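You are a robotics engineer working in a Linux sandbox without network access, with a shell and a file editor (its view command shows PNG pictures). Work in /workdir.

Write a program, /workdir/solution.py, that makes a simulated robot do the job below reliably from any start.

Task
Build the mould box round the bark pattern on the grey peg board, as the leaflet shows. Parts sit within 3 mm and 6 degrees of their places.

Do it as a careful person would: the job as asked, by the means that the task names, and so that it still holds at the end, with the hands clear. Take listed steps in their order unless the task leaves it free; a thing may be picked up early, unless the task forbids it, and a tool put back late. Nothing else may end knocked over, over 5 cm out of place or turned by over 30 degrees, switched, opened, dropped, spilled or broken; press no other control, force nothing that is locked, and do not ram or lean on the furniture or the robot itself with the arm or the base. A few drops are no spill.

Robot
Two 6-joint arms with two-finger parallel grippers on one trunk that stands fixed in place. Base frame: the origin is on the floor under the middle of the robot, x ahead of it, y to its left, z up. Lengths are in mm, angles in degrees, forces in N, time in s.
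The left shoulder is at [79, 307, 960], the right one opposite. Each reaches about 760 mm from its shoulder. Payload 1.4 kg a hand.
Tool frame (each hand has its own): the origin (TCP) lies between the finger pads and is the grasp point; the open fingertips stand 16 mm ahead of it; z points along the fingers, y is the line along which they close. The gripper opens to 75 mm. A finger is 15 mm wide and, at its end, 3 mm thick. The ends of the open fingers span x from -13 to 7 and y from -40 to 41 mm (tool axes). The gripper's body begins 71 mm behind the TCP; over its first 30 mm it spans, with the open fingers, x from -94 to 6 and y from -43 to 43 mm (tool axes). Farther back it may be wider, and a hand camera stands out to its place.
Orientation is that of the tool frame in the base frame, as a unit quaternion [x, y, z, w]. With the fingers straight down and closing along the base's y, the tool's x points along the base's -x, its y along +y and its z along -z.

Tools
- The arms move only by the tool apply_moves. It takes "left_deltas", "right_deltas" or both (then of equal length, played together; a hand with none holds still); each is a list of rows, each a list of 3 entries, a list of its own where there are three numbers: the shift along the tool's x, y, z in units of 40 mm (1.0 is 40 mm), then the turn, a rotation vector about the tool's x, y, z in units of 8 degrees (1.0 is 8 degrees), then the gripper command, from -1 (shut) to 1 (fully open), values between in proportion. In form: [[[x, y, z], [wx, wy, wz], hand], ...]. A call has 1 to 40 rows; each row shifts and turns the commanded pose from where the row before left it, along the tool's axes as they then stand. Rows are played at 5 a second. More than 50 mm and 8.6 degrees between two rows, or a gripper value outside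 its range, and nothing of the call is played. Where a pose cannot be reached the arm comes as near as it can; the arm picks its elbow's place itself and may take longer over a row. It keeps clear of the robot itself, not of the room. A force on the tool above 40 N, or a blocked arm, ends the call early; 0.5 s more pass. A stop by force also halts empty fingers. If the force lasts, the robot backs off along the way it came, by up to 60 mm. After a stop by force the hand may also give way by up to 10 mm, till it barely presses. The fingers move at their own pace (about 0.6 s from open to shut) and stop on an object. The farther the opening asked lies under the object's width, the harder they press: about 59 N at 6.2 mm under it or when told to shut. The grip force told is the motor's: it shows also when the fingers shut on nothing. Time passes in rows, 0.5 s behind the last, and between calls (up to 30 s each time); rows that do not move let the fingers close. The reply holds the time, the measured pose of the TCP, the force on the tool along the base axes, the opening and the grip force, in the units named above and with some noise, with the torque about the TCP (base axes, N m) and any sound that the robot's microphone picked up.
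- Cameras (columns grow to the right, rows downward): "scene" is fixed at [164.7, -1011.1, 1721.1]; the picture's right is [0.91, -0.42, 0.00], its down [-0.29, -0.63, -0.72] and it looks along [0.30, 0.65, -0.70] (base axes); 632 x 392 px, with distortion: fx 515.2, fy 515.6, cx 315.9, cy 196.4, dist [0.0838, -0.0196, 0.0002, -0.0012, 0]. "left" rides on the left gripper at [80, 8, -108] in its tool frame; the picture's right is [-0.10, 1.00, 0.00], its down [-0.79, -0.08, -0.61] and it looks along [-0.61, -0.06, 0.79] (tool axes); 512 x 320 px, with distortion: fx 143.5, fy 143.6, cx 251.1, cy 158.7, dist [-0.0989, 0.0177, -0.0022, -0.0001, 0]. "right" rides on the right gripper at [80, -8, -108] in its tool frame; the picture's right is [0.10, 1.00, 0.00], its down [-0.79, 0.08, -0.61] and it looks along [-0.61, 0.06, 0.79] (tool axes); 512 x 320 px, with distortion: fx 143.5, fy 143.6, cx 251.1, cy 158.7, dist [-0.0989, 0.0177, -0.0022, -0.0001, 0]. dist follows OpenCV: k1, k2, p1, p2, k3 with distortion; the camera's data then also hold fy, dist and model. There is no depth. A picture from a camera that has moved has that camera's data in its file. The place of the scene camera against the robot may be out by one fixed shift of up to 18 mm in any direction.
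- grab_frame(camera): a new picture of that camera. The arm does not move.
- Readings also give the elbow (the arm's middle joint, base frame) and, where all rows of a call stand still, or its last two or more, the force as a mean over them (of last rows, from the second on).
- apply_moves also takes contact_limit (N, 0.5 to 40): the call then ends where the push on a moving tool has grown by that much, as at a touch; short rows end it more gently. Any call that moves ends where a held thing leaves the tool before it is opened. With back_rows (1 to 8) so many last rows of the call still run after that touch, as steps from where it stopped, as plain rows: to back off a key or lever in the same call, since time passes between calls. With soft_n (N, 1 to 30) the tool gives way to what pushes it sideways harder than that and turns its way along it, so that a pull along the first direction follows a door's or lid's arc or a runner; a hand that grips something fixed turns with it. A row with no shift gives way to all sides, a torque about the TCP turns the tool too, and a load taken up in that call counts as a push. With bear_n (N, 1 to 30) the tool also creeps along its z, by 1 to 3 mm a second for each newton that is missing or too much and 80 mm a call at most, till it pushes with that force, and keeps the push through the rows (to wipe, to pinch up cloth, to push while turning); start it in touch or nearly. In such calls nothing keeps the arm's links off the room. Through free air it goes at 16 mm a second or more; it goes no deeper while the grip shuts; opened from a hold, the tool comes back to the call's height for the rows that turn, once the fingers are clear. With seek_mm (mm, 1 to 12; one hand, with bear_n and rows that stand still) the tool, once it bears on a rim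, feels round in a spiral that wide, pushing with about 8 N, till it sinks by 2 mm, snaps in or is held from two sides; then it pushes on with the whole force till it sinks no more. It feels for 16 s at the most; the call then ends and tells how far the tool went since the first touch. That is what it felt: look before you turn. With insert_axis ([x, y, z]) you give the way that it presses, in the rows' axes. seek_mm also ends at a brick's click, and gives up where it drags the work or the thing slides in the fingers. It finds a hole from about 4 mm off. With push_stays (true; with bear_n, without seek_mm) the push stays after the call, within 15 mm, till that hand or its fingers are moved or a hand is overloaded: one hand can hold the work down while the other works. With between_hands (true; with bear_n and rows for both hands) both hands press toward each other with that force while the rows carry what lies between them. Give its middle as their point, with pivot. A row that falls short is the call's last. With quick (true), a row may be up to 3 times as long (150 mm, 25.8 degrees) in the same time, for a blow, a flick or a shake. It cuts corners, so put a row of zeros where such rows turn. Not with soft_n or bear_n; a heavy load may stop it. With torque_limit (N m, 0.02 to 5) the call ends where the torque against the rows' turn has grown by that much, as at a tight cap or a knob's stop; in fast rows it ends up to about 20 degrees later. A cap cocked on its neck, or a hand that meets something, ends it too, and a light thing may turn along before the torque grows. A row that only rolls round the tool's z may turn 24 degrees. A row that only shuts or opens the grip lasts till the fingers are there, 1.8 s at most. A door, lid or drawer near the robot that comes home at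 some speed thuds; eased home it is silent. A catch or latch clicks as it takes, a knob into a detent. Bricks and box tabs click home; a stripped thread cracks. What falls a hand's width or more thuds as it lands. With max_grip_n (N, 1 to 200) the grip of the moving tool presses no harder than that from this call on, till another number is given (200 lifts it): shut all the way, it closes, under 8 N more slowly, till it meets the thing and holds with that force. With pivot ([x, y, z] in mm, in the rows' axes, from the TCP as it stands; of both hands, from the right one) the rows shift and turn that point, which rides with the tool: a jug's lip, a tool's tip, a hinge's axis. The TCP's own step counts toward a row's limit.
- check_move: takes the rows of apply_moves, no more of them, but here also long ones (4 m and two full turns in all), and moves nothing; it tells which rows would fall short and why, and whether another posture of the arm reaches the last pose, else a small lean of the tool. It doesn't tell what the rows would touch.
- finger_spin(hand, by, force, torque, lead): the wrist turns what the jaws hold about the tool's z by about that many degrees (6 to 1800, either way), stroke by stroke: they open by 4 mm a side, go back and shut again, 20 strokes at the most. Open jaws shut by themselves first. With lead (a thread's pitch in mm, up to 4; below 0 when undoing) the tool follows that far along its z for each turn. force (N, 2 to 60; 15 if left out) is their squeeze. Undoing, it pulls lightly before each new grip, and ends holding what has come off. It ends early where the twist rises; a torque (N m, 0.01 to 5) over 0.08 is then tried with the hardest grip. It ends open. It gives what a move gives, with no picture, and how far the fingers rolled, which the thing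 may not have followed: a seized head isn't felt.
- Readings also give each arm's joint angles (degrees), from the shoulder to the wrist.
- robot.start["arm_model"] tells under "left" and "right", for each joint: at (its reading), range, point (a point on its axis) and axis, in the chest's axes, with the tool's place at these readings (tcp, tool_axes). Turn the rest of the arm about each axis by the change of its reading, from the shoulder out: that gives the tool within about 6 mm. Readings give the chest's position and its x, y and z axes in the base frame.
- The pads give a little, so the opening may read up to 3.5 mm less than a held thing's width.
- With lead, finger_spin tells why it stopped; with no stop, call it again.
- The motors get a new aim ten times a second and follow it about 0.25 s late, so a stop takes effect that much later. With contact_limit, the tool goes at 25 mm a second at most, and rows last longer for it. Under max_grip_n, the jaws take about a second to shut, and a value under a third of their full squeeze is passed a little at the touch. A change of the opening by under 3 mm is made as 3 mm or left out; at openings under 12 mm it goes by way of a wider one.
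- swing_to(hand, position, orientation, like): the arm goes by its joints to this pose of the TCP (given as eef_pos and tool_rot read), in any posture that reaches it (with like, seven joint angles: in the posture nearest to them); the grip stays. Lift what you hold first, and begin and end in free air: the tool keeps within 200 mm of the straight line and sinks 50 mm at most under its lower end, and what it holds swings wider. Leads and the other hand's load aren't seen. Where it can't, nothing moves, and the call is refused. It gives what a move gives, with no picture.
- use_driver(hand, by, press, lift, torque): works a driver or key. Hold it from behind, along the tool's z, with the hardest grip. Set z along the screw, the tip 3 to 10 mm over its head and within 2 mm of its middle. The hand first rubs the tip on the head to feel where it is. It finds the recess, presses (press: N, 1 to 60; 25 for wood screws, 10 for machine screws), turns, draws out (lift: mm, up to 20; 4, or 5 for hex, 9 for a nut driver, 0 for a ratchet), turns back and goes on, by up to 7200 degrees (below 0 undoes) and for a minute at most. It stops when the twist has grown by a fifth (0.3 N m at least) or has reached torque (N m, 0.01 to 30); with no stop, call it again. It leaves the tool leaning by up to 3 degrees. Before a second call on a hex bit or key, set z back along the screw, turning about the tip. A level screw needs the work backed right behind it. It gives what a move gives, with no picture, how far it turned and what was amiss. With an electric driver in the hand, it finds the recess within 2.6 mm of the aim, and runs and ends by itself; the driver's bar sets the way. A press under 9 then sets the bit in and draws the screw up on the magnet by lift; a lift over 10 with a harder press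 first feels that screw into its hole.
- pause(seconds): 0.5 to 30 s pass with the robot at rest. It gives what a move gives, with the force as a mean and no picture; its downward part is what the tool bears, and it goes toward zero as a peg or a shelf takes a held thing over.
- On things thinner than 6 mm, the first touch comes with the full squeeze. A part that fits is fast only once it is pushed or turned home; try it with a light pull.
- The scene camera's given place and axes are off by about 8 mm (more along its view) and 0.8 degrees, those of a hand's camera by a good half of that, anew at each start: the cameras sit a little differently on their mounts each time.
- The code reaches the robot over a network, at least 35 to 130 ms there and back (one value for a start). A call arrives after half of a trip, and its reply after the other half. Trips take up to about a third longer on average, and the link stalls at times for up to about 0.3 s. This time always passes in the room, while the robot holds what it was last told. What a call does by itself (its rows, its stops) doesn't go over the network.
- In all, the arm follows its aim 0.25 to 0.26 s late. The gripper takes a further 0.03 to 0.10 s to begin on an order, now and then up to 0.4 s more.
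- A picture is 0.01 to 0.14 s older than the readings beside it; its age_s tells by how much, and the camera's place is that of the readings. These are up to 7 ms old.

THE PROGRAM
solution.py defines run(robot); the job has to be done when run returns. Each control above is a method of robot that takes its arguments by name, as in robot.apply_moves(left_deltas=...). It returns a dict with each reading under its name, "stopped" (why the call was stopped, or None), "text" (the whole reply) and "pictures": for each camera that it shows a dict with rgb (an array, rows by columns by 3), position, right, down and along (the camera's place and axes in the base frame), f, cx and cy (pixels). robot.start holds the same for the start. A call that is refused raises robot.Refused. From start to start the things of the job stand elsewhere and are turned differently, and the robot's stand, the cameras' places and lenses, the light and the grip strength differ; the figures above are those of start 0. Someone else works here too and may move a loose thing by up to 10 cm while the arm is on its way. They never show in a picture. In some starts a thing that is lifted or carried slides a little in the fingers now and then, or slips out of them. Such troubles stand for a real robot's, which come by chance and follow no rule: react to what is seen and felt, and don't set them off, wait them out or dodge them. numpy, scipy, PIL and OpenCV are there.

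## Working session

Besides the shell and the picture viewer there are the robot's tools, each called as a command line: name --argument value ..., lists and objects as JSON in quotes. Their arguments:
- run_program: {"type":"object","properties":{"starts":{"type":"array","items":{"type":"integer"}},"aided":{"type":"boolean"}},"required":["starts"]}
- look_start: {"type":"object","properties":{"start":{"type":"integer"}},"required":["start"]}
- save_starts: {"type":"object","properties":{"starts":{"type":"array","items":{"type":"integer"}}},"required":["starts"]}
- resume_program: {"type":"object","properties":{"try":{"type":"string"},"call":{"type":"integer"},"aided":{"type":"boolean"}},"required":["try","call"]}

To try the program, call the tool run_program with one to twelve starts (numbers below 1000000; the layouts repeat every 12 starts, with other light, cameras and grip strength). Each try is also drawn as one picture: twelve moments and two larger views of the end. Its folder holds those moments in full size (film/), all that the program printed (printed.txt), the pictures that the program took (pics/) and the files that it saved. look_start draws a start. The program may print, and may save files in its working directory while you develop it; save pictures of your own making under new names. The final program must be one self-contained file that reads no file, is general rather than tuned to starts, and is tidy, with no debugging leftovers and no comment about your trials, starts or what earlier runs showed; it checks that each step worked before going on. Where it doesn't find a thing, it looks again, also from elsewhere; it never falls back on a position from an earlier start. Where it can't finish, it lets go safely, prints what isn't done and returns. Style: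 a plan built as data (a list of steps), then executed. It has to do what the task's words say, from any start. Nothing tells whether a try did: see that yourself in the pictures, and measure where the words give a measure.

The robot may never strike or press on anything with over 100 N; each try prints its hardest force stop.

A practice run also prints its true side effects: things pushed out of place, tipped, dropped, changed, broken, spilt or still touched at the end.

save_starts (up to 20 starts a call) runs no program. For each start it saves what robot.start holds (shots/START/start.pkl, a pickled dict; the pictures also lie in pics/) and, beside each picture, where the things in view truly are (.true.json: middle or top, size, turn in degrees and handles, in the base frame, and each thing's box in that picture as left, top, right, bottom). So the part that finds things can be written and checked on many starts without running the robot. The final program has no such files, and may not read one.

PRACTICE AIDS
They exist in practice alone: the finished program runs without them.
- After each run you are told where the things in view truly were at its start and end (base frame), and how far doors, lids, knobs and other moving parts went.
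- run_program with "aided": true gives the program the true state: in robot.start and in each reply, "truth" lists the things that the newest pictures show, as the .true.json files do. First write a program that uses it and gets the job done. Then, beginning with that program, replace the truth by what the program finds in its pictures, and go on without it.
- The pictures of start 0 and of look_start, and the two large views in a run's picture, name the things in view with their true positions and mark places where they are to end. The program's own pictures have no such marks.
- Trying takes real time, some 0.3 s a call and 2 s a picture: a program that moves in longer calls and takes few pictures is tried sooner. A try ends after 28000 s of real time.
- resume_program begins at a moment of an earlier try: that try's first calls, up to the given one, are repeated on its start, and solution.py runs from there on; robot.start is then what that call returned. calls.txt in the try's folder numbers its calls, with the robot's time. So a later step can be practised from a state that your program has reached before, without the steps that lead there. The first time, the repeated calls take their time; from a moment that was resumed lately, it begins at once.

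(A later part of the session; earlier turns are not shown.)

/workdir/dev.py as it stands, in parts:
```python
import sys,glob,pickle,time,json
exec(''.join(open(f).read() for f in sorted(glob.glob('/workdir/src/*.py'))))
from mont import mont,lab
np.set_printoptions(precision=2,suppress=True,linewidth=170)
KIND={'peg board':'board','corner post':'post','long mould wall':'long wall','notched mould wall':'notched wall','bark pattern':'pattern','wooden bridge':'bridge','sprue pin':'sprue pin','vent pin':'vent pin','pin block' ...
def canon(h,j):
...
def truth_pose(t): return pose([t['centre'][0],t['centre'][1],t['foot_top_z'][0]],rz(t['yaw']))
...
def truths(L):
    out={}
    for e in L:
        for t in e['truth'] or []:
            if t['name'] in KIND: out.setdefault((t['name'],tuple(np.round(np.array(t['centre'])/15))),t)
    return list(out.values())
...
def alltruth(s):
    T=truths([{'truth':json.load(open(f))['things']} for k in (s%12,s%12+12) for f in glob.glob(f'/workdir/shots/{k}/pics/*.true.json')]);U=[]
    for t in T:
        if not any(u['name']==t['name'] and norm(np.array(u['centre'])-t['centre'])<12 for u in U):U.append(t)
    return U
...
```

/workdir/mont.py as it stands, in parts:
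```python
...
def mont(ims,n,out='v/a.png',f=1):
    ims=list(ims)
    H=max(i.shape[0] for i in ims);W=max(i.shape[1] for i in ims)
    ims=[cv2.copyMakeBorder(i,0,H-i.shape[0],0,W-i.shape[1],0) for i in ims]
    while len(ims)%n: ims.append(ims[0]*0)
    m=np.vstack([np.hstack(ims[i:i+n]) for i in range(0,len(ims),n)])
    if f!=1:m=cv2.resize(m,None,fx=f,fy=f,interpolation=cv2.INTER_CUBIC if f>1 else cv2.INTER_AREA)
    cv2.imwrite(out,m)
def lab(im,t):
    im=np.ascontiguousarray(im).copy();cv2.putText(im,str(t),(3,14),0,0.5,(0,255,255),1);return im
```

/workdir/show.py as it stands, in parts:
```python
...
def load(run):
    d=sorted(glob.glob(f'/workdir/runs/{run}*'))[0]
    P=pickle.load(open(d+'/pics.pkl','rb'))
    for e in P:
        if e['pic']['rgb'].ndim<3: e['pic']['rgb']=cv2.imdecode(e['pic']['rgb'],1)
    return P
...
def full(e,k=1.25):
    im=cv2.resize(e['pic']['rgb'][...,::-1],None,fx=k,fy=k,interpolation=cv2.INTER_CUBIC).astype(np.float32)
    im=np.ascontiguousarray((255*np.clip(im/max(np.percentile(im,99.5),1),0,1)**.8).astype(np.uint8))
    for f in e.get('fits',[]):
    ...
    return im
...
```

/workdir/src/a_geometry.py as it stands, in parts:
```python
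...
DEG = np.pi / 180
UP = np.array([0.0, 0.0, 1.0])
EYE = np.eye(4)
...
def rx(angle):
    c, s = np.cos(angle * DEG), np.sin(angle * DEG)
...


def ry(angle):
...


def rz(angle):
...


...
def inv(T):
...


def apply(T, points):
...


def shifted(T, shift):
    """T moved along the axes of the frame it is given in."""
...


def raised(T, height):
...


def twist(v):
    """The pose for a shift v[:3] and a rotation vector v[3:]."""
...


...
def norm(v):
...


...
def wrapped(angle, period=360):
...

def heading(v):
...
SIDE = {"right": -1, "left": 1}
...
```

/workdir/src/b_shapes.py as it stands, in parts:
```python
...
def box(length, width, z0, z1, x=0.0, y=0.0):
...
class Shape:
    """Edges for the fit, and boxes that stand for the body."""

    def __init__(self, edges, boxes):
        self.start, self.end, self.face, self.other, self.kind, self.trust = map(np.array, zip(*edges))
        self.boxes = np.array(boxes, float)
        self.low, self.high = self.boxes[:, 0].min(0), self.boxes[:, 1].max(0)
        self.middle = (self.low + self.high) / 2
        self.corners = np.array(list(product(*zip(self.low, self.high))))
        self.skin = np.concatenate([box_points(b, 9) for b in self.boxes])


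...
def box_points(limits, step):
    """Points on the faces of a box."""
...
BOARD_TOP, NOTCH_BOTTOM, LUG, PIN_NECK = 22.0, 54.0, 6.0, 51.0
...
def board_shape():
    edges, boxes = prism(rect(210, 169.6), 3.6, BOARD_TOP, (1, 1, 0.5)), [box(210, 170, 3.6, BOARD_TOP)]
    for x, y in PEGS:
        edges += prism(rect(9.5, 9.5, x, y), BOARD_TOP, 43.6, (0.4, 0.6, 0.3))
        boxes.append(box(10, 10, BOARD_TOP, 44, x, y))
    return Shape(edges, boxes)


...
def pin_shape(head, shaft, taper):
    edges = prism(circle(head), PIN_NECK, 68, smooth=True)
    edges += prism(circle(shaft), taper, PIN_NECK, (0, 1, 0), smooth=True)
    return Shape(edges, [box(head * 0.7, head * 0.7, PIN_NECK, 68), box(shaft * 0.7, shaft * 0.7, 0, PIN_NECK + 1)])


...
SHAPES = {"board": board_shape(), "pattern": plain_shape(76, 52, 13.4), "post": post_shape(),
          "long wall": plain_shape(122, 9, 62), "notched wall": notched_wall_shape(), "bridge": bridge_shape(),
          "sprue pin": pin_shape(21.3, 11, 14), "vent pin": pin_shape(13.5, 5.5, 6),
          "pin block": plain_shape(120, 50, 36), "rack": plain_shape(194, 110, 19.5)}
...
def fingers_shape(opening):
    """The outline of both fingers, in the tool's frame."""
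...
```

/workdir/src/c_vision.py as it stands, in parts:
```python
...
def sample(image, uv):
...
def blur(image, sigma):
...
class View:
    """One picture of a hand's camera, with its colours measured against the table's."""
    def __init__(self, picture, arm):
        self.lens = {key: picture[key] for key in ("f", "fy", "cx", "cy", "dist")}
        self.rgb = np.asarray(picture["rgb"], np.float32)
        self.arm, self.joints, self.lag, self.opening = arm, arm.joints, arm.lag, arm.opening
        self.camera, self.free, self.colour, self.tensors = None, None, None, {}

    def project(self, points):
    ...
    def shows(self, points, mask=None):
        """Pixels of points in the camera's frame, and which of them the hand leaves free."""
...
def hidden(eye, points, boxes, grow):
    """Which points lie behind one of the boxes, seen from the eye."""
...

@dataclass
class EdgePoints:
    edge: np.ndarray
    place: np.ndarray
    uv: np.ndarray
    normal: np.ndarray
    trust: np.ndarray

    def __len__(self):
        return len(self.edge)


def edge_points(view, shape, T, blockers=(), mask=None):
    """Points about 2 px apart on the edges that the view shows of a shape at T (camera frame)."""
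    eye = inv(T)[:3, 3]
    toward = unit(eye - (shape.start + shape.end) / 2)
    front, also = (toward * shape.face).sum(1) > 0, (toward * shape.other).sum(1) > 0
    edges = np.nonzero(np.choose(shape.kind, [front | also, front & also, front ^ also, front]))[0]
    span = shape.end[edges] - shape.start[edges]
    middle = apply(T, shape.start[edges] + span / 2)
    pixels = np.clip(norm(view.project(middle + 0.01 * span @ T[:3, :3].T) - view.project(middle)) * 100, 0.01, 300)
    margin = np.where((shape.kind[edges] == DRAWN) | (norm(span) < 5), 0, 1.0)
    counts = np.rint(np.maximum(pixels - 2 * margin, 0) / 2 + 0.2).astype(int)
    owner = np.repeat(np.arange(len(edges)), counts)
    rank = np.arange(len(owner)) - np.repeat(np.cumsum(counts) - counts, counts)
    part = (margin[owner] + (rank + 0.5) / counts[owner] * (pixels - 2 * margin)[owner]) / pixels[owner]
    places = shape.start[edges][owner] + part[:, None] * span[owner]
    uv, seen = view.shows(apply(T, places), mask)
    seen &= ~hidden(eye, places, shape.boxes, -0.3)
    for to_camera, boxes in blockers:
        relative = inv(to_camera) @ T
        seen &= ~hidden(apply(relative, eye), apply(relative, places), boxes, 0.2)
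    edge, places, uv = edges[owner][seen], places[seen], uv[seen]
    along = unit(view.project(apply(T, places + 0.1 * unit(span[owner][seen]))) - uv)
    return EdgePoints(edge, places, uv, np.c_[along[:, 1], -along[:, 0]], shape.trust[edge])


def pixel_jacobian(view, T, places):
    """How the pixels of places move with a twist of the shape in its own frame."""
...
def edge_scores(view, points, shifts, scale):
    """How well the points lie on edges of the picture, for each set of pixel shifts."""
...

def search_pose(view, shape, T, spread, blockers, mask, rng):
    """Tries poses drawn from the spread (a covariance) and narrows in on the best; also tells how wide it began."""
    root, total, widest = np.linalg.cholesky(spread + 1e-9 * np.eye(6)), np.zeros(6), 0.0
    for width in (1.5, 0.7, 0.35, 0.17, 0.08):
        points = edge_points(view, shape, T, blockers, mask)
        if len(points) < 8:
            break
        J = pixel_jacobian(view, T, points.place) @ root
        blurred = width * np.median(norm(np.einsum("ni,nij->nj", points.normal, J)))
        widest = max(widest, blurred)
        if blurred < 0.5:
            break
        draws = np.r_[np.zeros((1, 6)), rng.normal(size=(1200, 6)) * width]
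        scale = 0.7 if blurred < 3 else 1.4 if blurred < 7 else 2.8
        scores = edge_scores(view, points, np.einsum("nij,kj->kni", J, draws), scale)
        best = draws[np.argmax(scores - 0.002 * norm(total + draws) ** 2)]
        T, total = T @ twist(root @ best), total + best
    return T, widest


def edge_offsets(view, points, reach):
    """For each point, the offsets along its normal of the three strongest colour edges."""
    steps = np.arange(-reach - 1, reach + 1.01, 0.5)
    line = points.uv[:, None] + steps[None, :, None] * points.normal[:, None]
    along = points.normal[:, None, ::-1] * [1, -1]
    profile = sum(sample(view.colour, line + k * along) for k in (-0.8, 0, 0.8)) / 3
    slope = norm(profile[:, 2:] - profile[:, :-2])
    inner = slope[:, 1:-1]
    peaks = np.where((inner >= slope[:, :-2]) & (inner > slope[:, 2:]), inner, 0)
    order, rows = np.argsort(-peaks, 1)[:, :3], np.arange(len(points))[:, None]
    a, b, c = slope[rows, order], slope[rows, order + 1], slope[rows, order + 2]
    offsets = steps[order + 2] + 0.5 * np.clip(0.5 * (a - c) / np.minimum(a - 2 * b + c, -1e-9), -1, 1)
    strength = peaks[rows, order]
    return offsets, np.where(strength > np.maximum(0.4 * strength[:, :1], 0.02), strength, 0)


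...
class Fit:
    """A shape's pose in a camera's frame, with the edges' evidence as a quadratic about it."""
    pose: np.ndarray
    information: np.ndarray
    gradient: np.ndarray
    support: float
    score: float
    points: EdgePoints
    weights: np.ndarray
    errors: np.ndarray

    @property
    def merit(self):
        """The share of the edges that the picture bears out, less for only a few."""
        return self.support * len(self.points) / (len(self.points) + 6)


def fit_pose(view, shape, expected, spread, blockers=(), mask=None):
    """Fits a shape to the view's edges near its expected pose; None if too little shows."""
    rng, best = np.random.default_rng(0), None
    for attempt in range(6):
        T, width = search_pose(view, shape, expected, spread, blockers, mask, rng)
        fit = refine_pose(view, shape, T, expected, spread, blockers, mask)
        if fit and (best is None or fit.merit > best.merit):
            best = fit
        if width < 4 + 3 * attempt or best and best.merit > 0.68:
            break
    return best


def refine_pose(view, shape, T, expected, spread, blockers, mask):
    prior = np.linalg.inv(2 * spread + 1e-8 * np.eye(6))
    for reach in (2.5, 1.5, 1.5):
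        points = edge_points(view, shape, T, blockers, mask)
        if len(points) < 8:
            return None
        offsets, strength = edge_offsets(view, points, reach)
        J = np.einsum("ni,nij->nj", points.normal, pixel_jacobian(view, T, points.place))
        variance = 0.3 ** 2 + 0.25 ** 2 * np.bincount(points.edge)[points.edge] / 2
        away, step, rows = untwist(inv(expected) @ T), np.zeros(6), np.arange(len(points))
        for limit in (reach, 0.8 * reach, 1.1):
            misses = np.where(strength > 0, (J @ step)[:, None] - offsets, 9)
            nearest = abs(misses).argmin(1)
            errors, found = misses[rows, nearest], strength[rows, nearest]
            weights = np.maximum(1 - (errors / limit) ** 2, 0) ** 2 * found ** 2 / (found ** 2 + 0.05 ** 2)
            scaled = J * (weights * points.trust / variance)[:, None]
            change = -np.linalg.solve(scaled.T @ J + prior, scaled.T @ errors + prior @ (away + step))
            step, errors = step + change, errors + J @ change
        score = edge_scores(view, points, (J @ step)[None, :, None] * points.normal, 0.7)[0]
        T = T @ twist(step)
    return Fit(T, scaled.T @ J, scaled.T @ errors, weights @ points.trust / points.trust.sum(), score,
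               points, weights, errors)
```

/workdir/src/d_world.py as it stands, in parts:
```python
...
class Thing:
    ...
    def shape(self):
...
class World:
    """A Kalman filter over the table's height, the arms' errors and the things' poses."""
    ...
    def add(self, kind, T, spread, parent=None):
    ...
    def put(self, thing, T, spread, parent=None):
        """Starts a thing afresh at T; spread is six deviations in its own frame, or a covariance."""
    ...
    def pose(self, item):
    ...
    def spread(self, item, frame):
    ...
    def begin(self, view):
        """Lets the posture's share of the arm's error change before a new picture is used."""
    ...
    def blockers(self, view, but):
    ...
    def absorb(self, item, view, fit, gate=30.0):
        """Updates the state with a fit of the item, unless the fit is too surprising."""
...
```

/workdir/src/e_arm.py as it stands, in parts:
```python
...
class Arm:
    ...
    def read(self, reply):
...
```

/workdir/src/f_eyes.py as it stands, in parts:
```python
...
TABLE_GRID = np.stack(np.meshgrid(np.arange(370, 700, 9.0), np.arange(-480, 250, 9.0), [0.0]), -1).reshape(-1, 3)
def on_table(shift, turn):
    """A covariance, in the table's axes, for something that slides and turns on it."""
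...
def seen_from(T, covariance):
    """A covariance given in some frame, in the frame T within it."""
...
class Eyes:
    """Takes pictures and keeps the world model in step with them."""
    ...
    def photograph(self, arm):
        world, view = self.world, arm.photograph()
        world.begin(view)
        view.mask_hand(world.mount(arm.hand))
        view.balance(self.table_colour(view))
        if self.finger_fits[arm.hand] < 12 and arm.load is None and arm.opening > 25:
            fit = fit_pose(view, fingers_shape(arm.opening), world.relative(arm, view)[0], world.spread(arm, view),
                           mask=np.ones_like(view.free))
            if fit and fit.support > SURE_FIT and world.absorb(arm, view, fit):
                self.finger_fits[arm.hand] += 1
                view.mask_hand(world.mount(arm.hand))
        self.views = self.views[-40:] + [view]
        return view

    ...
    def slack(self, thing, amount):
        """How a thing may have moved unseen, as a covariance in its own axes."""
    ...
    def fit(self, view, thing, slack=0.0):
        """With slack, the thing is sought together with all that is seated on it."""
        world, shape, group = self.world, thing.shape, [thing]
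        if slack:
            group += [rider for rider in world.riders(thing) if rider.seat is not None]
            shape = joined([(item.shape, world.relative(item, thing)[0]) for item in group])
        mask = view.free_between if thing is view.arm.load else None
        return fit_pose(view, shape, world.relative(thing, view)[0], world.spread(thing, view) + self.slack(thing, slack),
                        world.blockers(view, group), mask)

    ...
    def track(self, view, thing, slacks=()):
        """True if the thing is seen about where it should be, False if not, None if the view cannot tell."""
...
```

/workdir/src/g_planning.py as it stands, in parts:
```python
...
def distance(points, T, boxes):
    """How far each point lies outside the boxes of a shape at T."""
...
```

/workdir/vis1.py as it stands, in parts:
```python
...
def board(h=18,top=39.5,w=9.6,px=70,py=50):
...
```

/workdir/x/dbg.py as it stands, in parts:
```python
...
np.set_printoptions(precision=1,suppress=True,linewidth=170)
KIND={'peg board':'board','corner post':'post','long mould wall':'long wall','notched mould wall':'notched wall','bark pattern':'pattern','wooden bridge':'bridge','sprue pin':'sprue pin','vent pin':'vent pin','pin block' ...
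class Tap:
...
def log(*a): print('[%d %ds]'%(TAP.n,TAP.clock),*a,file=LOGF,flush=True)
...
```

```bash
cd /workdir && cat mont.py && python3 - <<'E'
from show import *
P=load('015_start26')
mont([lab(full(e,0.8),str(i)) for i,e in enumerate(P)],4)
E
```

```text
import sys,cv2,pickle,numpy as np
def mont(ims,n,out='v/a.png',f=1):
    ims=list(ims)
    H=max(i.shape[0] for i in ims);W=max(i.shape[1] for i in ims)
    ims=[cv2.copyMakeBorder(i,0,H-i.shape[0],0,W-i.shape[1],0) for i in ims]
    while len(ims)%n: ims.append(ims[0]*0)
    m=np.vstack([np.hstack(ims[i:i+n]) for i in range(0,len(ims),n)])
    if f!=1:m=cv2.resize(m,None,fx=f,fy=f,interpolation=cv2.INTER_CUBIC if f>1 else cv2.INTER_AREA)
    cv2.imwrite(out,m)
def lab(im,t):
    im=np.ascontiguousarray(im).copy();cv2.putText(im,str(t),(3,14),0,0.5,(0,255,255),1);return im
```

View /workdir/v/a.png

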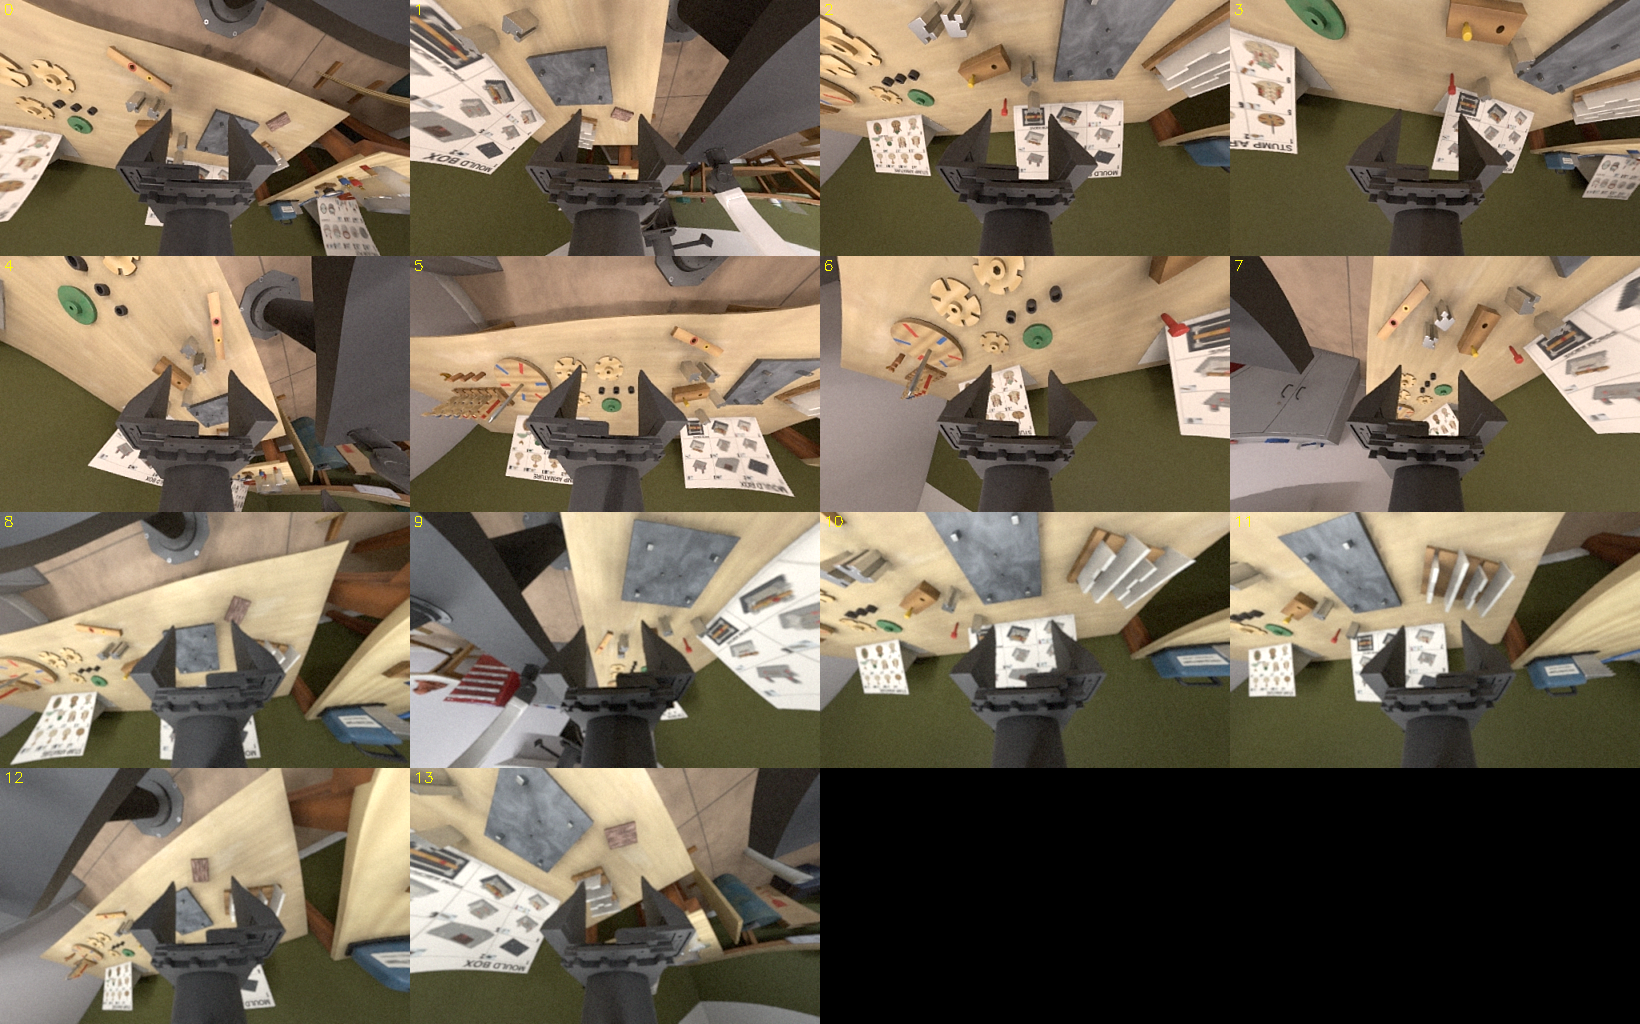

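```bash
cd /workdir && cat > har.py <<'E'
from show import *
RUNS=['015_start%d'%s for s in range(24,36)]+['014_start13','014_start15','014_start17','012_start10']
class LogArm:
    def __init__(s,h): s.hand=h;s.load=None
    def set(s,e): s.e=e;s.joints,s.lag,s.opening=e['joints'],e['lag'],e['opening'];return s
    def photograph(s): return View(s.e['pic'],s)
def truth_of(run,P,n=14):
    T=truths([{'truth':e['truth']} for e in P[:n][::-1]]);U=[]
    for t in T+alltruth(int(run.split('start')[1])):
        same=[u for u in U if u['name']==t['name']]
        if len(same)<{'corner post':4,'long mould wall':2,'notched mould wall':2}.get(t['name'],1) and not any(norm(np.array(u['centre'])-t['centre'])<12 for u in same):U.append(t)
    return U
def replay(P,eyes,fn):
    arms={h:LogArm(h) for h in SIDE}
    for e in P: fn(arms[e['h']].set(e))
E
cat > col.py <<'E'
from har import *
out={}
for run in RUNS[:12]:
    P=load(run)[:14];w=World();ey=Eyes(w)
    for t in truth_of(run,P): w.add(KIND[t['name']],truth_pose(t),[.7,.7,.2,.1,.1,.5])
    replay(P,ey,ey.photograph)
    for rep in range(2):
        for v in ey.views:
            w.begin(v)
            for t in sorted(w.things,key=lambda t:-norm(t.shape.high-t.shape.low))[:(2 if rep==0 else 99)]: ey.track(v,t)
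            v.camera=w.pose(v)
    for t in w.things:
        S=t.shape;pts=np.concatenate([box_points(b+np.array([[2,2,0],[-2,-2,0]])*(b[1,:2]-b[0,:2]>5).all(),3) for b in S.boxes]);top=22 if t.kind=='board' else S.high[2]
        pts=pts[abs(pts[:,2]-top)<.1]
        for v in ey.views:
            T=inv(v.camera)@w.pose(t);L=apply(T,pts);uv,ok=v.shows(L)
            ok&=(norm(L)<420)&(v.camera[2,3]-740-top>0.45*norm(L))
            for o in w.things:
                if o is not t: R=inv(w.pose(o));ok&=~hidden(apply(R,v.camera[:3,3]),apply(R@w.pose(t),pts),o.shape.boxes,1)
            if ok.sum()>3: out.setdefault(t.kind,[]).append(np.r_[np.median(sample(v.colour,uv[ok][None])[0],0),int(run[-2:])])
    for v in ey.views:
        L=apply(inv(v.camera),TABLE_GRID+[0,0,740]);uv,ok=v.shows(L);ok&=norm(L)<450
        if ok.sum()>50: out.setdefault('table',[]).append(np.r_[np.median(sample(v.colour,uv[ok][None])[0],0),0])
for k,a in out.items():
    a=np.array(a);a[:,1:3]/=a[:,:1];print('%-13s'%k,len(a),*['%s %s'%(n,np.percentile(a[:,i],[2,10,50,90,98])) for i,n in enumerate(('L','b/L','r/L'))])
pickle.dump(out,open('/tmp/col.pkl','wb'))
E
time python3 col.py
```

```text
board         135 L [0.49 0.55 0.62 0.69 0.72] b/L [0.43 0.45 0.48 0.5  0.51] r/L [-0.02 -0.01  0.    0.01  0.02]
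post          242 L [0.45 0.53 0.75 1.17 1.93] b/L [0.14 0.23 0.35 0.42 0.47] r/L [-0.06 -0.03  0.    0.02  0.03]
long wall     139 L [1.1  1.27 1.42 1.56 1.77] b/L [0.31 0.33 0.36 0.39 0.41] r/L [-0.03 -0.02 -0.01  0.01  0.02]
notched wall  159 L [1.19 1.3  1.44 1.55 1.7 ] b/L [0.31 0.33 0.36 0.39 0.4 ] r/L [-0.04 -0.02 -0.01  0.01  0.01]
pattern       55 L [0.51 0.55 0.63 0.7  0.75] b/L [-0.06 -0.01  0.02  0.05  0.07] r/L [0.2  0.23 0.25 0.26 0.28]
bridge        61 L [0.82 0.89 1.02 1.17 1.18] b/L [-0.33 -0.31 -0.25 -0.16 -0.12] r/L [0.05 0.07 0.09 0.11 0.13]
sprue pin     53 L [0.45 0.53 0.62 0.75 1.  ] b/L [-1.03 -1.   -0.89 -0.72 -0.28] r/L [0.88 1.32 1.51 1.66 1.71]
vent pin      53 L [0.87 0.93 1.03 1.15 1.21] b/L [-0.8  -0.76 -0.65 -0.47 -0.41] r/L [-0.35 -0.32 -0.25 -0.2  -0.16]
rack          93 L [0.37 0.4  0.48 0.57 0.61] b/L [-0.39 -0.36 -0.3  -0.26 -0.23] r/L [0.13 0.15 0.17 0.19 0.2 ]
pin block     73 L [0.57 0.62 0.71 0.8  0.84] b/L [-0.45 -0.41 -0.36 -0.26 -0.16] r/L [0.15 0.16 0.18 0.2  0.2 ]
table         168 L [0.69 0.74 0.87 0.95 0.97] b/L [-0.04 -0.03 -0.    0.03  0.09] r/L [-0.01 -0.    0.01  0.02  0.03]
real	0m54.482s
user	1m35.297s
sys	0m0.599s
```

```bash
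cd /workdir && cp -r src src_bak1 && python3 - <<'E'
import re
p='src/c_vision.py';s=open(p).read()
s=s.replace('''        self.camera, self.free, self.colour, self.tensors = None, None, None, {}
''','''        self.free, self.free_between, self.colour, self.tensors = None, None, None, {}
''')
s=s.replace('''@dataclass
class EdgePoints:''','''@dataclass
class Sight:
    """A view, what may stand in its way (poses in its frame, with boxes), and the pixels that count."""
    view: View
    blockers: list
    mask: np.ndarray = None


@dataclass
class EdgePoints:''')
s=s.replace('''def edge_points(view, shape, T, blockers=(), mask=None):
    """Points about 2 px apart on the edges that the view shows of a shape at T (camera frame)."""
    eye = inv(T)[:3, 3]''','''def edge_points(sight, shape, T):
    """Points about 2 px apart on the edges that the view shows of a shape at T (camera frame)."""
    view, eye = sight.view, inv(T)[:3, 3]''')
s=s.replace("view.shows(apply(T, places), mask)","view.shows(apply(T, places), sight.mask)")
s=s.replace('''    for to_camera, boxes in blockers:
        relative = inv(to_camera) @ T
''','''    for place, boxes in sight.blockers:
        relative = inv(place) @ T
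''')
a=s.index('def search_pose');b=s.index('def edge_offsets')
s=s[:a]+'''def search_pose(sights, shape, poses, spread, rng):
    """The move of a shape, drawn from the spread (a covariance), that suits all views; and how wide the search began."""
    root, total, move, widest = np.linalg.cholesky(spread + 1e-9 * np.eye(6)), np.zeros(6), EYE, 0.0
    for width in (1.5, 0.7, 0.35, 0.17, 0.08):
        draws = np.r_[np.zeros((1, 6)), rng.normal(size=(1200, 6)) * width]
        scores, count, coarsest = 0, 0, 0
        for sight, T in zip(sights, poses):
            points = edge_points(sight, shape, T @ move)
            if len(points) >= 8:
                J = pixel_jacobian(sight.view, T @ move, points.place) @ root
                blurred = width * np.median(norm(np.einsum("ni,nij->nj", points.normal, J)))
                scale = 0.7 if blurred < 3 else 1.4 if blurred < 7 else 2.8
                shifts = (draws @ J.reshape(-1, 6).T).reshape(len(draws), -1, 2)
                scores += edge_scores(sight.view, points, shifts, scale) * np.sqrt(len(points))
                count, coarsest = count + np.sqrt(len(points)), max(coarsest, blurred)
        widest = max(widest, coarsest)
        if coarsest < 0.5:
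            break
        best = draws[np.argmax(scores / count - 0.002 * norm(total + draws) ** 2)]
        move, total = move @ twist(root @ best), total + best
    return move, widest


'''+s[b:]
s=s.replace('def fit_pose(view, shape, expected, spread, blockers=(), mask=None):','def fit_pose(sight, shape, expected, spread):')
s=s.replace('''        T, width = search_pose(view, shape, expected, spread, blockers, mask, rng)
        fit = refine_pose(view, shape, T, expected, spread, blockers, mask)''','''        move, width = search_pose([sight], shape, [expected], spread, rng)
        fit = refine_pose(sight, shape, expected @ move, expected, spread)''')
s=s.replace('''def refine_pose(view, shape, T, expected, spread, blockers, mask):
    prior = np.linalg.inv(2 * spread + 1e-8 * np.eye(6))''','''def refine_pose(sight, shape, T, expected, spread):
    view, prior = sight.view, np.linalg.inv(2 * spread + 1e-8 * np.eye(6))''')
s=s.replace("points = edge_points(view, shape, T, blockers, mask)","points = edge_points(sight, shape, T)")
s=s.replace('''        score = edge_scores(view, points, (J @ step)[None, :, None] * points.normal, 0.7)[0]
''','')
s=s.replace('''weights @ points.trust / points.trust.sum(), score,
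               points, weights, errors)''','''weights @ points.trust / points.trust.sum(), points, weights)''')
s=s.replace('''    score: float
    points: EdgePoints
    weights: np.ndarray
    errors: np.ndarray
''','''    points: EdgePoints
    weights: np.ndarray
''')
open(p,'w').write(s)

p='src/f_eyes.py';s=open(p).read()
s=s.replace('''            fit = fit_pose(view, fingers_shape(arm.opening), world.relative(arm, view)[0], world.spread(arm, view),
                           mask=np.ones_like(view.free))''','''            fit = fit_pose(Sight(view, [], np.ones_like(view.free)), fingers_shape(arm.opening),
                           world.relative(arm, view)[0], world.spread(arm, view))''')
s=s.replace('''        mask = view.free_between if thing is view.arm.load else None
        return fit_pose(view, shape, world.relative(thing, view)[0], world.spread(thing, view) + self.slack(thing, slack),
                        world.blockers(view, group), mask)''','''        sight = Sight(view, world.blockers(view, group), view.free_between if thing is view.arm.load else None)
        return fit_pose(sight, shape, world.relative(thing, view)[0], world.spread(thing, view) + self.slack(thing, slack))''')
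open(p,'w').write(s)
E
cat > src/fb_finding.py <<'E'
# -------------------------------------------------------------------- finding things


@dataclass
class Looks:
    """How many there are of a kind; lightness, blueness and redness of its upper face, with their deviations;
    the least turn about z that leaves it looking the same; and the height at which its holder keeps it."""
    count: int
    colour: tuple
    deviation: tuple
    turn: int
    holder: float = 0.0

    def match(self, colour):
        light = np.maximum(colour[..., 0], 0.05)
        off = np.stack([np.log(light / self.colour[0]), colour[..., 1] / light - self.colour[1],
                        colour[..., 2] / light - self.colour[2]], -1) / self.deviation
        return 1 / (1 + (norm(off) / 2) ** 4)


LOOKS = {
    "board": Looks(1, (0.62, 0.48, 0), (0.2, 0.07, 0.05), 180),
    "long wall": Looks(2, (1.42, 0.35, 0), (0.17, 0.07, 0.05), 180, 6),
    "notched wall": Looks(2, (1.42, 0.35, 0), (0.17, 0.07, 0.05), 180, 6),
    "rack": Looks(1, (0.48, -0.3, 0.17), (0.3, 0.1, 0.05), 180),
    "pattern": Looks(1, (0.63, 0.02, 0.25), (0.25, 0.08, 0.06), 180),
    "pin block": Looks(1, (0.71, -0.36, 0.18), (0.17, 0.08, 0.04), 180),
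    "bridge": Looks(1, (1.02, -0.25, 0.09), (0.15, 0.07, 0.04), 360),
    "post": Looks(4, (0.85, 0.35, 0), (0.55, 0.09, 0.05), 360),
    "sprue pin": Looks(1, (0.6, -0.85, 1.4), (0.4, 0.3, 0.4), 15),
    "vent pin": Looks(1, (0.95, -0.68, -0.25), (0.35, 0.2, 0.09), 15, 5),
}
CELL = 2.5
MAP = np.stack(np.meshgrid(np.arange(190, 840, CELL), np.arange(-640, 440, CELL), [0.0]), -1)[:, :, 0]
SEARCH_SPREAD = np.diag(np.square([3, 3, 1.5, 0.5, 0.5, 4]))
FALLEN_SPREAD = np.diag(np.square([5, 5, 4, 6, 6, 6]))
VIEW_SPREAD = np.diag(np.square([0.8, 0.8, 0.8, 0.5, 0.5, 0.5]))


@cache
def rests(kind):
    """A kind's poses on each of its sides, centred over the origin, by the size they then have; upright first."""
    shape, sizes, known = SHAPES[kind], {}, set()
    for side, quarter in product((rx(0), rx(90), rx(-90), ry(90), ry(-90), rx(180)), (0, 90, 180, 270)):
        turn = rz(quarter) @ side
        low, high = np.sort(shape.bulk @ turn.T, 0)
        look = min(tuple(np.rint(9 * turn @ rz(angle)).ravel()) for angle in range(0, 360, LOOKS[kind].turn))
        size = tuple(np.round(high - low))
        if size[0] >= size[1] and look not in known:
            known.add(look)
            sizes.setdefault(size, []).append(pose(-np.r_[(low + high)[:2] / 2, low[2]], turn))
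    return sizes


def upright(T):
    return T[2, 2] > 0.9


def outline_matches(layers, length, width):
    """Where a rectangle suits the colour and edge layers of a map: scores and poses, the best first."""
    reach = int((np.hypot(length, width) / 2 + 12) / CELL)
    grid = np.stack(np.meshgrid(*[np.arange(-reach, reach + 1) * CELL] * 2), -1)
    yaws, scores = np.arange(0, 90 if length == width else 180, 4 if length > 60 else 10), []
    for yaw in yaws:
        beyond = abs(grid @ rz(yaw)[:2, :2]) - [length / 2, width / 2]
        outside = beyond.max(-1)
        inside, ring, rim = (m / m.sum() for m in (outside < 0, abs(outside - 7) < 3, np.exp(-(outside / 2) ** 2)))
        rim *= np.sign(beyond[..., 0] - beyond[..., 1])
        kernels = inside - ring / 2, 2 * rim * np.cos(2 * yaw * DEG), 2 * rim * np.sin(2 * yaw * DEG)
        scores.append(sum(cv2.filter2D(layer, -1, kernel.astype(np.float32), borderType=cv2.BORDER_CONSTANT)
                          for layer, kernel in zip(layers, kernels)))
    best, yaw = np.max(scores, 0), yaws[np.argmax(scores, 0)]
    peaks = np.argwhere((best == cv2.dilate(best, np.ones((13, 13)))) & (best > 0.2))
    return sorted(((best[i, j], pose(MAP[i, j], rz(yaw[i, j]))) for i, j in peaks), key=lambda match: -match[0])


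class Finder:
    """Finds things anywhere on the table by the colour and outline of their upper face, then by all their edges."""

    def __init__(self, eyes):
        self.eyes, self.world = eyes, eyes.world

    def closeness(self, view, points):
        """The pixels of points in a view, and how much the view is worth for them."""
        camera = self.world.pose(view)
        local = apply(inv(camera), points)
        uv, seen = view.shows(local)
        away = norm(local)
        steep = np.clip((camera[2, 3] - points[..., 2]) / away - 0.3, 0, 1)
        return uv, seen * steep * (250 / away) ** 2

    def overhead(self, views, kind, height):
        """The views laid onto a level plane: how the colour matches, and the edges' doubled directions."""
        layers, total = 0, 0.08
        for view in views:
            uv, worth = self.closeness(view, MAP + height * UP)
            colour = sample(view.colour, uv)
            down, across = np.gradient(blur(colour, 0.7), axis=(0, 1))
            size = np.sqrt((across ** 2 + down ** 2).sum(-1))
            edge = ((across + 1j * down) ** 2).sum(-1) / (size * (size + 0.05) + 1e-9)
            layers, total = layers + worth * np.array([LOOKS[kind].match(colour), edge.real, edge.imag]), total + worth
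        return (layers / total).astype(np.float32)

    def sight_board(self, view, board):
        """Finds the board in one view alone, however wrong the arm's model still is."""
        world = self.world
        size = next(iter(rests("board")))
        for _, T in outline_matches(self.overhead([view], "board", world.table + size[2]), *size[:2])[:2]:
            guess = inv(world.pose(view)) @ raised(T, world.table)
            fit = fit_pose(Sight(view, []), board.shape, guess, np.diag(np.square([8, 8, 10, 3, 3, 3])))
            if fit and fit.support > 0.62 and len(fit.points) > 130:
                return fit
        return None

    def try_pose(self, views, thing, place, variants, spread):
        """Fits the variants of a thing about a place in the best views; gives the merit and pose of the best."""
        world, shape = self.world, thing.shape
        worth = [self.closeness(view, apply(place @ variants[0], shape.corners))[1].mean() for view in views]
        views = [views[k] for k in np.argsort(worth)[:-5:-1] if worth[k] > 0.02]
        sights = [Sight(view, world.blockers(view, [thing])) for view in views]
        frames = [inv(world.pose(view)) for view in views]

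        def merit(T):
            fits = [refine_pose(sight, shape, frame @ T, frame @ T, VIEW_SPREAD) for sight, frame in zip(sights, frames)]
            counts = np.sqrt([len(fit.points) for fit in fits if fit])
            return counts @ [fit.support for fit in fits if fit] / (counts.sum() + 2)

        def search(T, variant, scale):
            within = scale ** 2 * seen_from(shifted(variant, -apply(variant, shape.middle)), spread)
            return T @ search_pose(sights, shape, [frame @ T for frame in frames], within, np.random.default_rng(0))[0]

        T = search(place @ variants[0], variants[0], 1) @ inv(variants[0])
        poses = [search(T @ variant, variant, 0.4) for variant in variants]
        return max(((merit(T) + 0.015 * upright(T), T) for T in poses), key=lambda item: item[0])

    def taken(self, thing, T):
        """Whether another thing is known to be where this one would be."""
        core = apply(T, (thing.shape.skin + thing.shape.middle) / 2)
        return any(np.mean(distance(core, self.world.pose(other), other.shape.boxes) < 2) > 0.35
                   for other in self.world.things if other is not thing and not other.lost)

    def candidates(self, views, thing, size, variants, lift, spread):
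        floor = self.world.table + lift
        matches = outline_matches(self.overhead(views, thing.kind, floor + size[2]), *size[:2])
        free = [(score, raised(T, floor)) for score, T in matches[:30] if not self.taken(thing, raised(T, floor) @ variants[0])]
        return [(score,) + self.try_pose(views, thing, T, variants, spread) for score, T in free[:LOOKS[thing.kind].count + 3]]


E
python3 - <<'E'
p='/workdir/src/b_shapes.py';s=open(p).read()
s=s.replace('''    """Edges for the fit, and boxes that stand for the body."""

    def __init__(self, edges, boxes):''','''    """Edges for the fit, boxes that stand for the body, and one box for its bulk."""

    def __init__(self, edges, boxes, bulk=None):''')
s=s.replace('''        self.middle = (self.low + self.high) / 2
''','''        self.middle, self.bulk = (self.low + self.high) / 2, np.array(bulk or [self.low, self.high], float)
''')
s=s.replace('''        boxes.append(box(10, 10, BOARD_TOP, 44, x, y))
    return Shape(edges, boxes)''','''        boxes.append(box(10, 10, BOARD_TOP, 44, x, y))
    return Shape(edges, boxes, box(210, 170, 0, BOARD_TOP))''')
s=s.replace('''    return Shape(edges, [box(head * 0.7, head * 0.7, PIN_NECK, 68), box(shaft * 0.7, shaft * 0.7, 0, PIN_NECK + 1)])''','''    boxes = [box(head * 0.7, head * 0.7, PIN_NECK, 68), box(shaft * 0.7, shaft * 0.7, 0, PIN_NECK + 1)]
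    return Shape(edges, boxes, box(head * 0.85, head * 0.85, 0, 68))''')
open(p,'w').write(s)
E
sed -i "s/^exec(''.join(open(f).read() for f in sorted(glob.glob('\/workdir\/src\/\*.py'))))/exec(compile(''.join(open(f).read() for f in sorted(glob.glob('\/workdir\/src\/*.py'))),'\/workdir\/all.py','exec'));open('\/workdir\/all.py','w').write(''.join(open(f).read() for f in sorted(glob.glob('\/workdir\/src\/*.py'))))/" dev.py; head -2 dev.py; mv src/fb_finding.py src/h_finding.py
cat > det1.py <<'E'
from har import *
for run in [RUNS[int(a)] for a in sys.argv[1:]] or RUNS:
    P=load(run)[:14];w=World();ey=Eyes(w);F=Finder(ey);tr=[t for t in truth_of(run,P) if t['name']=='peg board'][0]
    B=w.add('board',EYE,[1]*6);B.lost=True;out=[];t0=time.time()
    def f(arm):
        v=ey.photograph(arm);fit=F.sight_board(v,B)
        if not fit: out.append('-');return
        T=w.pose(v)@fit.pose;tag=''
        if not B.lost and abs(wrapped(heading(T[:3,0])-heading(w.pose(B)[:3,0])))>90:
            fit=refine_pose(Sight(v,[]),B.shape,fit.pose@pose(turn=rz(180)),fit.pose@pose(turn=rz(180)),np.eye(6)*9)
        if B.lost or not w.absorb(B,v,fit):
            tag='!' if B.lost else '!(%d)'%w.surprise
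            T=w.pose(v)@fit.pose;w.put(B,pose([*T[:2,3],w.table],rz(heading(T[:3,0]))),on_table(60,20));tag+='' if w.absorb(B,v,fit) else 'X'
        out.append('%.2f/%d/%d%s'%(fit.support,len(fit.points),w.surprise,tag))
    replay(P,ey,f);T=w.pose(B)
    print(run[4:],' '.join(out),T[:3,3]-truth_pose(tr)[:3,3],'%.1f'%wrapped(heading(T[:3,0])-tr['yaw'],180),'%.0fs'%(time.time()-t0))
E
export OMP_NUM_THREADS=1 OPENBLAS_NUM_THREADS=1; python3 det1.py 0 1 2 3 4 5 6 7 > /tmp/o1 & python3 det1.py 8 9 10 11 12 13 14 15 > /tmp/o2; wait; cat /tmp/o1 /tmp/o2
```

```text
import sys,glob,pickle,time,json
exec(compile(''.join(open(f).read() for f in sorted(glob.glob('/workdir/src/*.py'))),'/workdir/all.py','exec'));open('/workdir/all.py','w').write(''.join(open(f).read() for f in sorted(glob.glob('/workdir/src/*.py'))))
start24 0.76/193/1! 0.68/234/3 0.76/215/4 0.79/283/1 - 0.79/248/3 - 0.67/279/13 - 0.81/159/0 0.81/310/1 0.78/256/1 0.71/207/168!(72865)X - [-57.36 340.47  -3.16] -6.0 11s
start25 0.80/231/0! 0.82/192/3 0.77/205/3 - 0.86/227/0 0.86/267/1 - 0.82/234/4 0.81/215/2 0.82/170/1 0.82/261/4 - - - [ 0.41 -1.07 -1.92] -0.5 11s
start26 0.85/141/5! 0.81/289/1 0.88/248/3 0.86/298/3 - 0.82/276/3 - - - - 0.72/223/3 0.74/365/4 - 0.78/307/1 [ 1.71 -1.69 -1.96] 0.4 10s
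start27 0.83/166/3! 0.77/249/3 0.79/260/7 0.88/283/5 0.84/173/2 0.82/223/4 - 0.86/273/0 0.89/137/1 0.84/220/10 0.84/353/9 0.88/292/3 0.68/211/338!(68485)X - [-125.66  328.79    1.12] -1.2 9s
start28 - 0.83/254/0! 0.80/316/2 0.82/307/2 - - - - 0.67/131/9!(3075) 0.74/343/36!(52644)X 0.76/314/46!(46)X 0.81/284/48!(48)X - 0.77/290/31!(31)X [-18.02   5.89  -1.64] -0.6 9s
start29 0.77/146/1! 0.78/267/0 0.77/302/4 0.79/280/1 - 0.79/223/1 - 0.87/257/0 0.88/156/2 0.83/252/9 0.86/360/6 0.84/295/5 0.68/263/110!(42189)X 0.88/202/1!(32) [ 1.22 -1.06 -1.13] 0.2 10s
start30 - 0.89/327/2! 0.87/349/3 0.82/405/6 - 0.85/199/3 - 0.91/283/1 - 0.88/281/1 0.86/342/1 0.88/253/2 - 0.88/351/5 [-0.71  1.48 -0.56] 0.1 10s
start31 0.76/160/1! 0.80/292/1 0.73/300/6 0.66/302/4 - 0.70/242/3 - - 0.81/149/1 0.71/336/10 0.78/229/11 0.81/365/2 - 0.87/290/1 [ 0.29 -0.92 -1.81] 0.4 10s
start32 0.67/276/0! 0.81/174/1 - - 0.82/206/1 0.82/360/3 - 0.74/195/1 0.89/206/1 0.82/169/1 - - 0.63/271/175!(125282)X - [-11.81 365.54  -1.31] 80.3 11s
start33 0.80/159/0! 0.77/250/4 0.79/211/0 0.83/218/3 0.79/150/0 0.82/227/2 - 0.83/251/4 - 0.86/204/1 0.85/322/5 0.89/347/3 0.66/268/33!(141061)X - [-151.71  342.19    0.04] 27.1 11s
start34 0.79/234/0! 0.76/184/3 0.78/191/1 0.62/197/171!(1708)X 0.72/235/1!(38) 0.77/292/3 - 0.74/196/3 0.75/202/8 0.85/189/2 0.81/198/4 - - - [ 1.84 -0.67 -2.83] 0.0 10s
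start35 0.81/191/1! 0.89/165/9 0.88/226/1 0.83/259/3 0.83/169/5 0.87/226/4 - 0.85/256/2 - 0.87/169/2 0.89/343/3 0.72/309/5 - - [0.54 2.56 0.  ] 0.5 9s
start13 0.76/242/0! 0.80/176/2 0.73/203/2 - 0.84/231/2 0.84/274/3 - 0.81/235/3 0.85/206/1 0.84/166/2 0.86/262/4 - 0.63/251/16!(19423) - [-43.98 374.04  -0.08] 15.9 9s
start15 0.82/155/3! 0.87/244/2 0.79/259/4 0.90/270/1 0.87/154/0 0.85/231/2 0.64/226/195!(16693)X 0.85/249/7 0.87/134/1 0.78/228/5 0.74/348/3 0.85/304/3 0.62/215/245!(57829)X - [-125.83  331.1    -0.24] -1.1 9s
start17 0.72/155/1! 0.80/275/0 0.74/278/5 0.77/269/3 0.79/159/3 0.76/231/4 - 0.86/268/2 0.83/151/2 0.81/259/3 0.82/358/1 0.76/298/2 - 0.84/214/3 [ 0.75 -0.51 -2.45] 0.2 10s
start10 0.84/237/0! 0.85/175/2 0.80/189/0 - 0.80/227/1 0.83/287/0 - 0.82/192/1 0.78/210/7 0.86/187/2 0.90/243/1 - 0.63/261/6!(222830) - [-61.49 362.89  -0.97] 81.9 10s
```

```bash
cd /workdir && cat > det1.py <<'E'
from har import *
for run in [RUNS[int(a)] for a in sys.argv[1:]] or RUNS:
    P=load(run)[:14];w=World();ey=Eyes(w);F=Finder(ey);tr=[t for t in truth_of(run,P) if t['name']=='peg board'][0];out=[]
    def f(arm):
        view=ey.photograph(arm)
        m=outline_matches(F.overhead([view],"board",w.table+22),210,170)[:1]
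        for sc,T in m:
            guess=inv(w.pose(view))@raised(T,w.table)
            fit=fit_pose(Sight(view,[]),SHAPES['board'],guess,np.diag(np.square([8,8,10,3,3,3])))
            seen=view.shows(apply(guess,SHAPES['board'].skin))[1].mean()
            ok=norm(T[:2,3]-tr['centre'][:2])<70
            if fit and fit.support>.55: out.append('%s%.2f/%.2f/%.1f'%('' if ok else '*',sc,fit.support,seen))
    replay(P,ey,f)
    print(run[9:],' '.join(out))
E
export OMP_NUM_THREADS=1 OPENBLAS_NUM_THREADS=1; python3 det1.py 0 2 3 4 5  > /tmp/o1 & python3 det1.py 8 9 10 13 15 > /tmp/o2; wait; cat /tmp/o1 /tmp/o2
```

```text
24 1.18/0.76/0.8 0.72/0.68/0.4 1.23/0.77/0.8 0.76/0.79/0.4 1.22/0.59/0.9 0.90/0.79/1.0 *0.27/0.55/0.3 1.25/0.67/0.8 1.06/0.82/0.8 0.98/0.81/0.8 *0.54/0.71/0.9
26 0.71/0.85/0.6 1.16/0.81/1.0 0.98/0.88/0.7 0.59/0.86/0.6 0.80/0.75/0.8 1.26/0.55/1.0 1.23/0.72/0.9 1.37/0.74/1.0 0.47/0.81/0.5 1.31/0.78/0.9
27 0.82/0.83/0.8 1.18/0.77/0.7 1.23/0.79/0.9 0.76/0.88/0.7 0.94/0.84/0.9 0.72/0.82/1.0 0.58/0.89/0.4 1.19/0.84/0.8 1.11/0.84/0.9 0.77/0.88/0.9 *0.65/0.68/1.0
28 1.15/0.83/1.0 1.29/0.80/1.0 0.79/0.82/1.0 0.79/0.70/0.8 1.07/0.73/1.0 1.25/0.76/1.0 1.27/0.81/1.0 0.54/0.76/0.6 1.19/0.77/1.0
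29 0.84/0.77/0.8 1.22/0.78/0.8 1.37/0.76/0.9 0.93/0.78/0.7 0.91/0.82/0.8 0.74/0.80/1.0 0.90/0.88/0.5 0.80/0.88/0.6 1.33/0.83/0.9 1.33/0.86/0.9 0.89/0.84/0.9 *0.64/0.69/1.0 0.66/0.76/0.4
32 1.59/0.67/1.0 0.62/0.80/0.3 0.39/0.78/0.2 *0.51/0.58/1.0 1.39/0.82/0.9 1.24/0.83/1.0 0.87/0.73/0.5 1.28/0.89/1.0 1.15/0.82/1.0 *0.60/0.59/1.0
33 0.97/0.80/0.8 0.97/0.76/0.6 1.24/0.79/0.8 0.81/0.83/0.5 1.05/0.78/0.9 0.90/0.82/1.0 1.12/0.82/0.7 *0.55/0.57/1.0 1.19/0.86/0.8 1.07/0.85/0.9 0.65/0.89/0.8 *0.62/0.66/0.9
34 1.36/0.79/0.9 0.75/0.76/0.4 0.79/0.77/0.4 *0.45/0.63/1.0 1.24/0.72/0.9 1.11/0.77/1.0 1.06/0.74/0.6 0.92/0.75/0.9 1.17/0.85/1.0 *0.60/0.59/1.0
15 0.74/0.82/0.8 1.15/0.87/0.7 1.22/0.79/0.9 0.76/0.90/0.7 0.90/0.87/0.9 0.72/0.85/1.0 *0.32/0.55/0.6 1.25/0.78/0.9 1.17/0.74/0.9 0.81/0.85/0.9 *0.63/0.62/1.0
10 1.42/0.84/0.9 0.72/0.85/0.4 0.77/0.80/0.4 *0.45/0.63/1.0 1.33/0.81/0.9 1.17/0.83/1.0 1.08/0.82/0.6 0.99/0.79/0.9 1.22/0.86/1.0 0.59/0.90/0.4 *0.63/0.61/0.9
```

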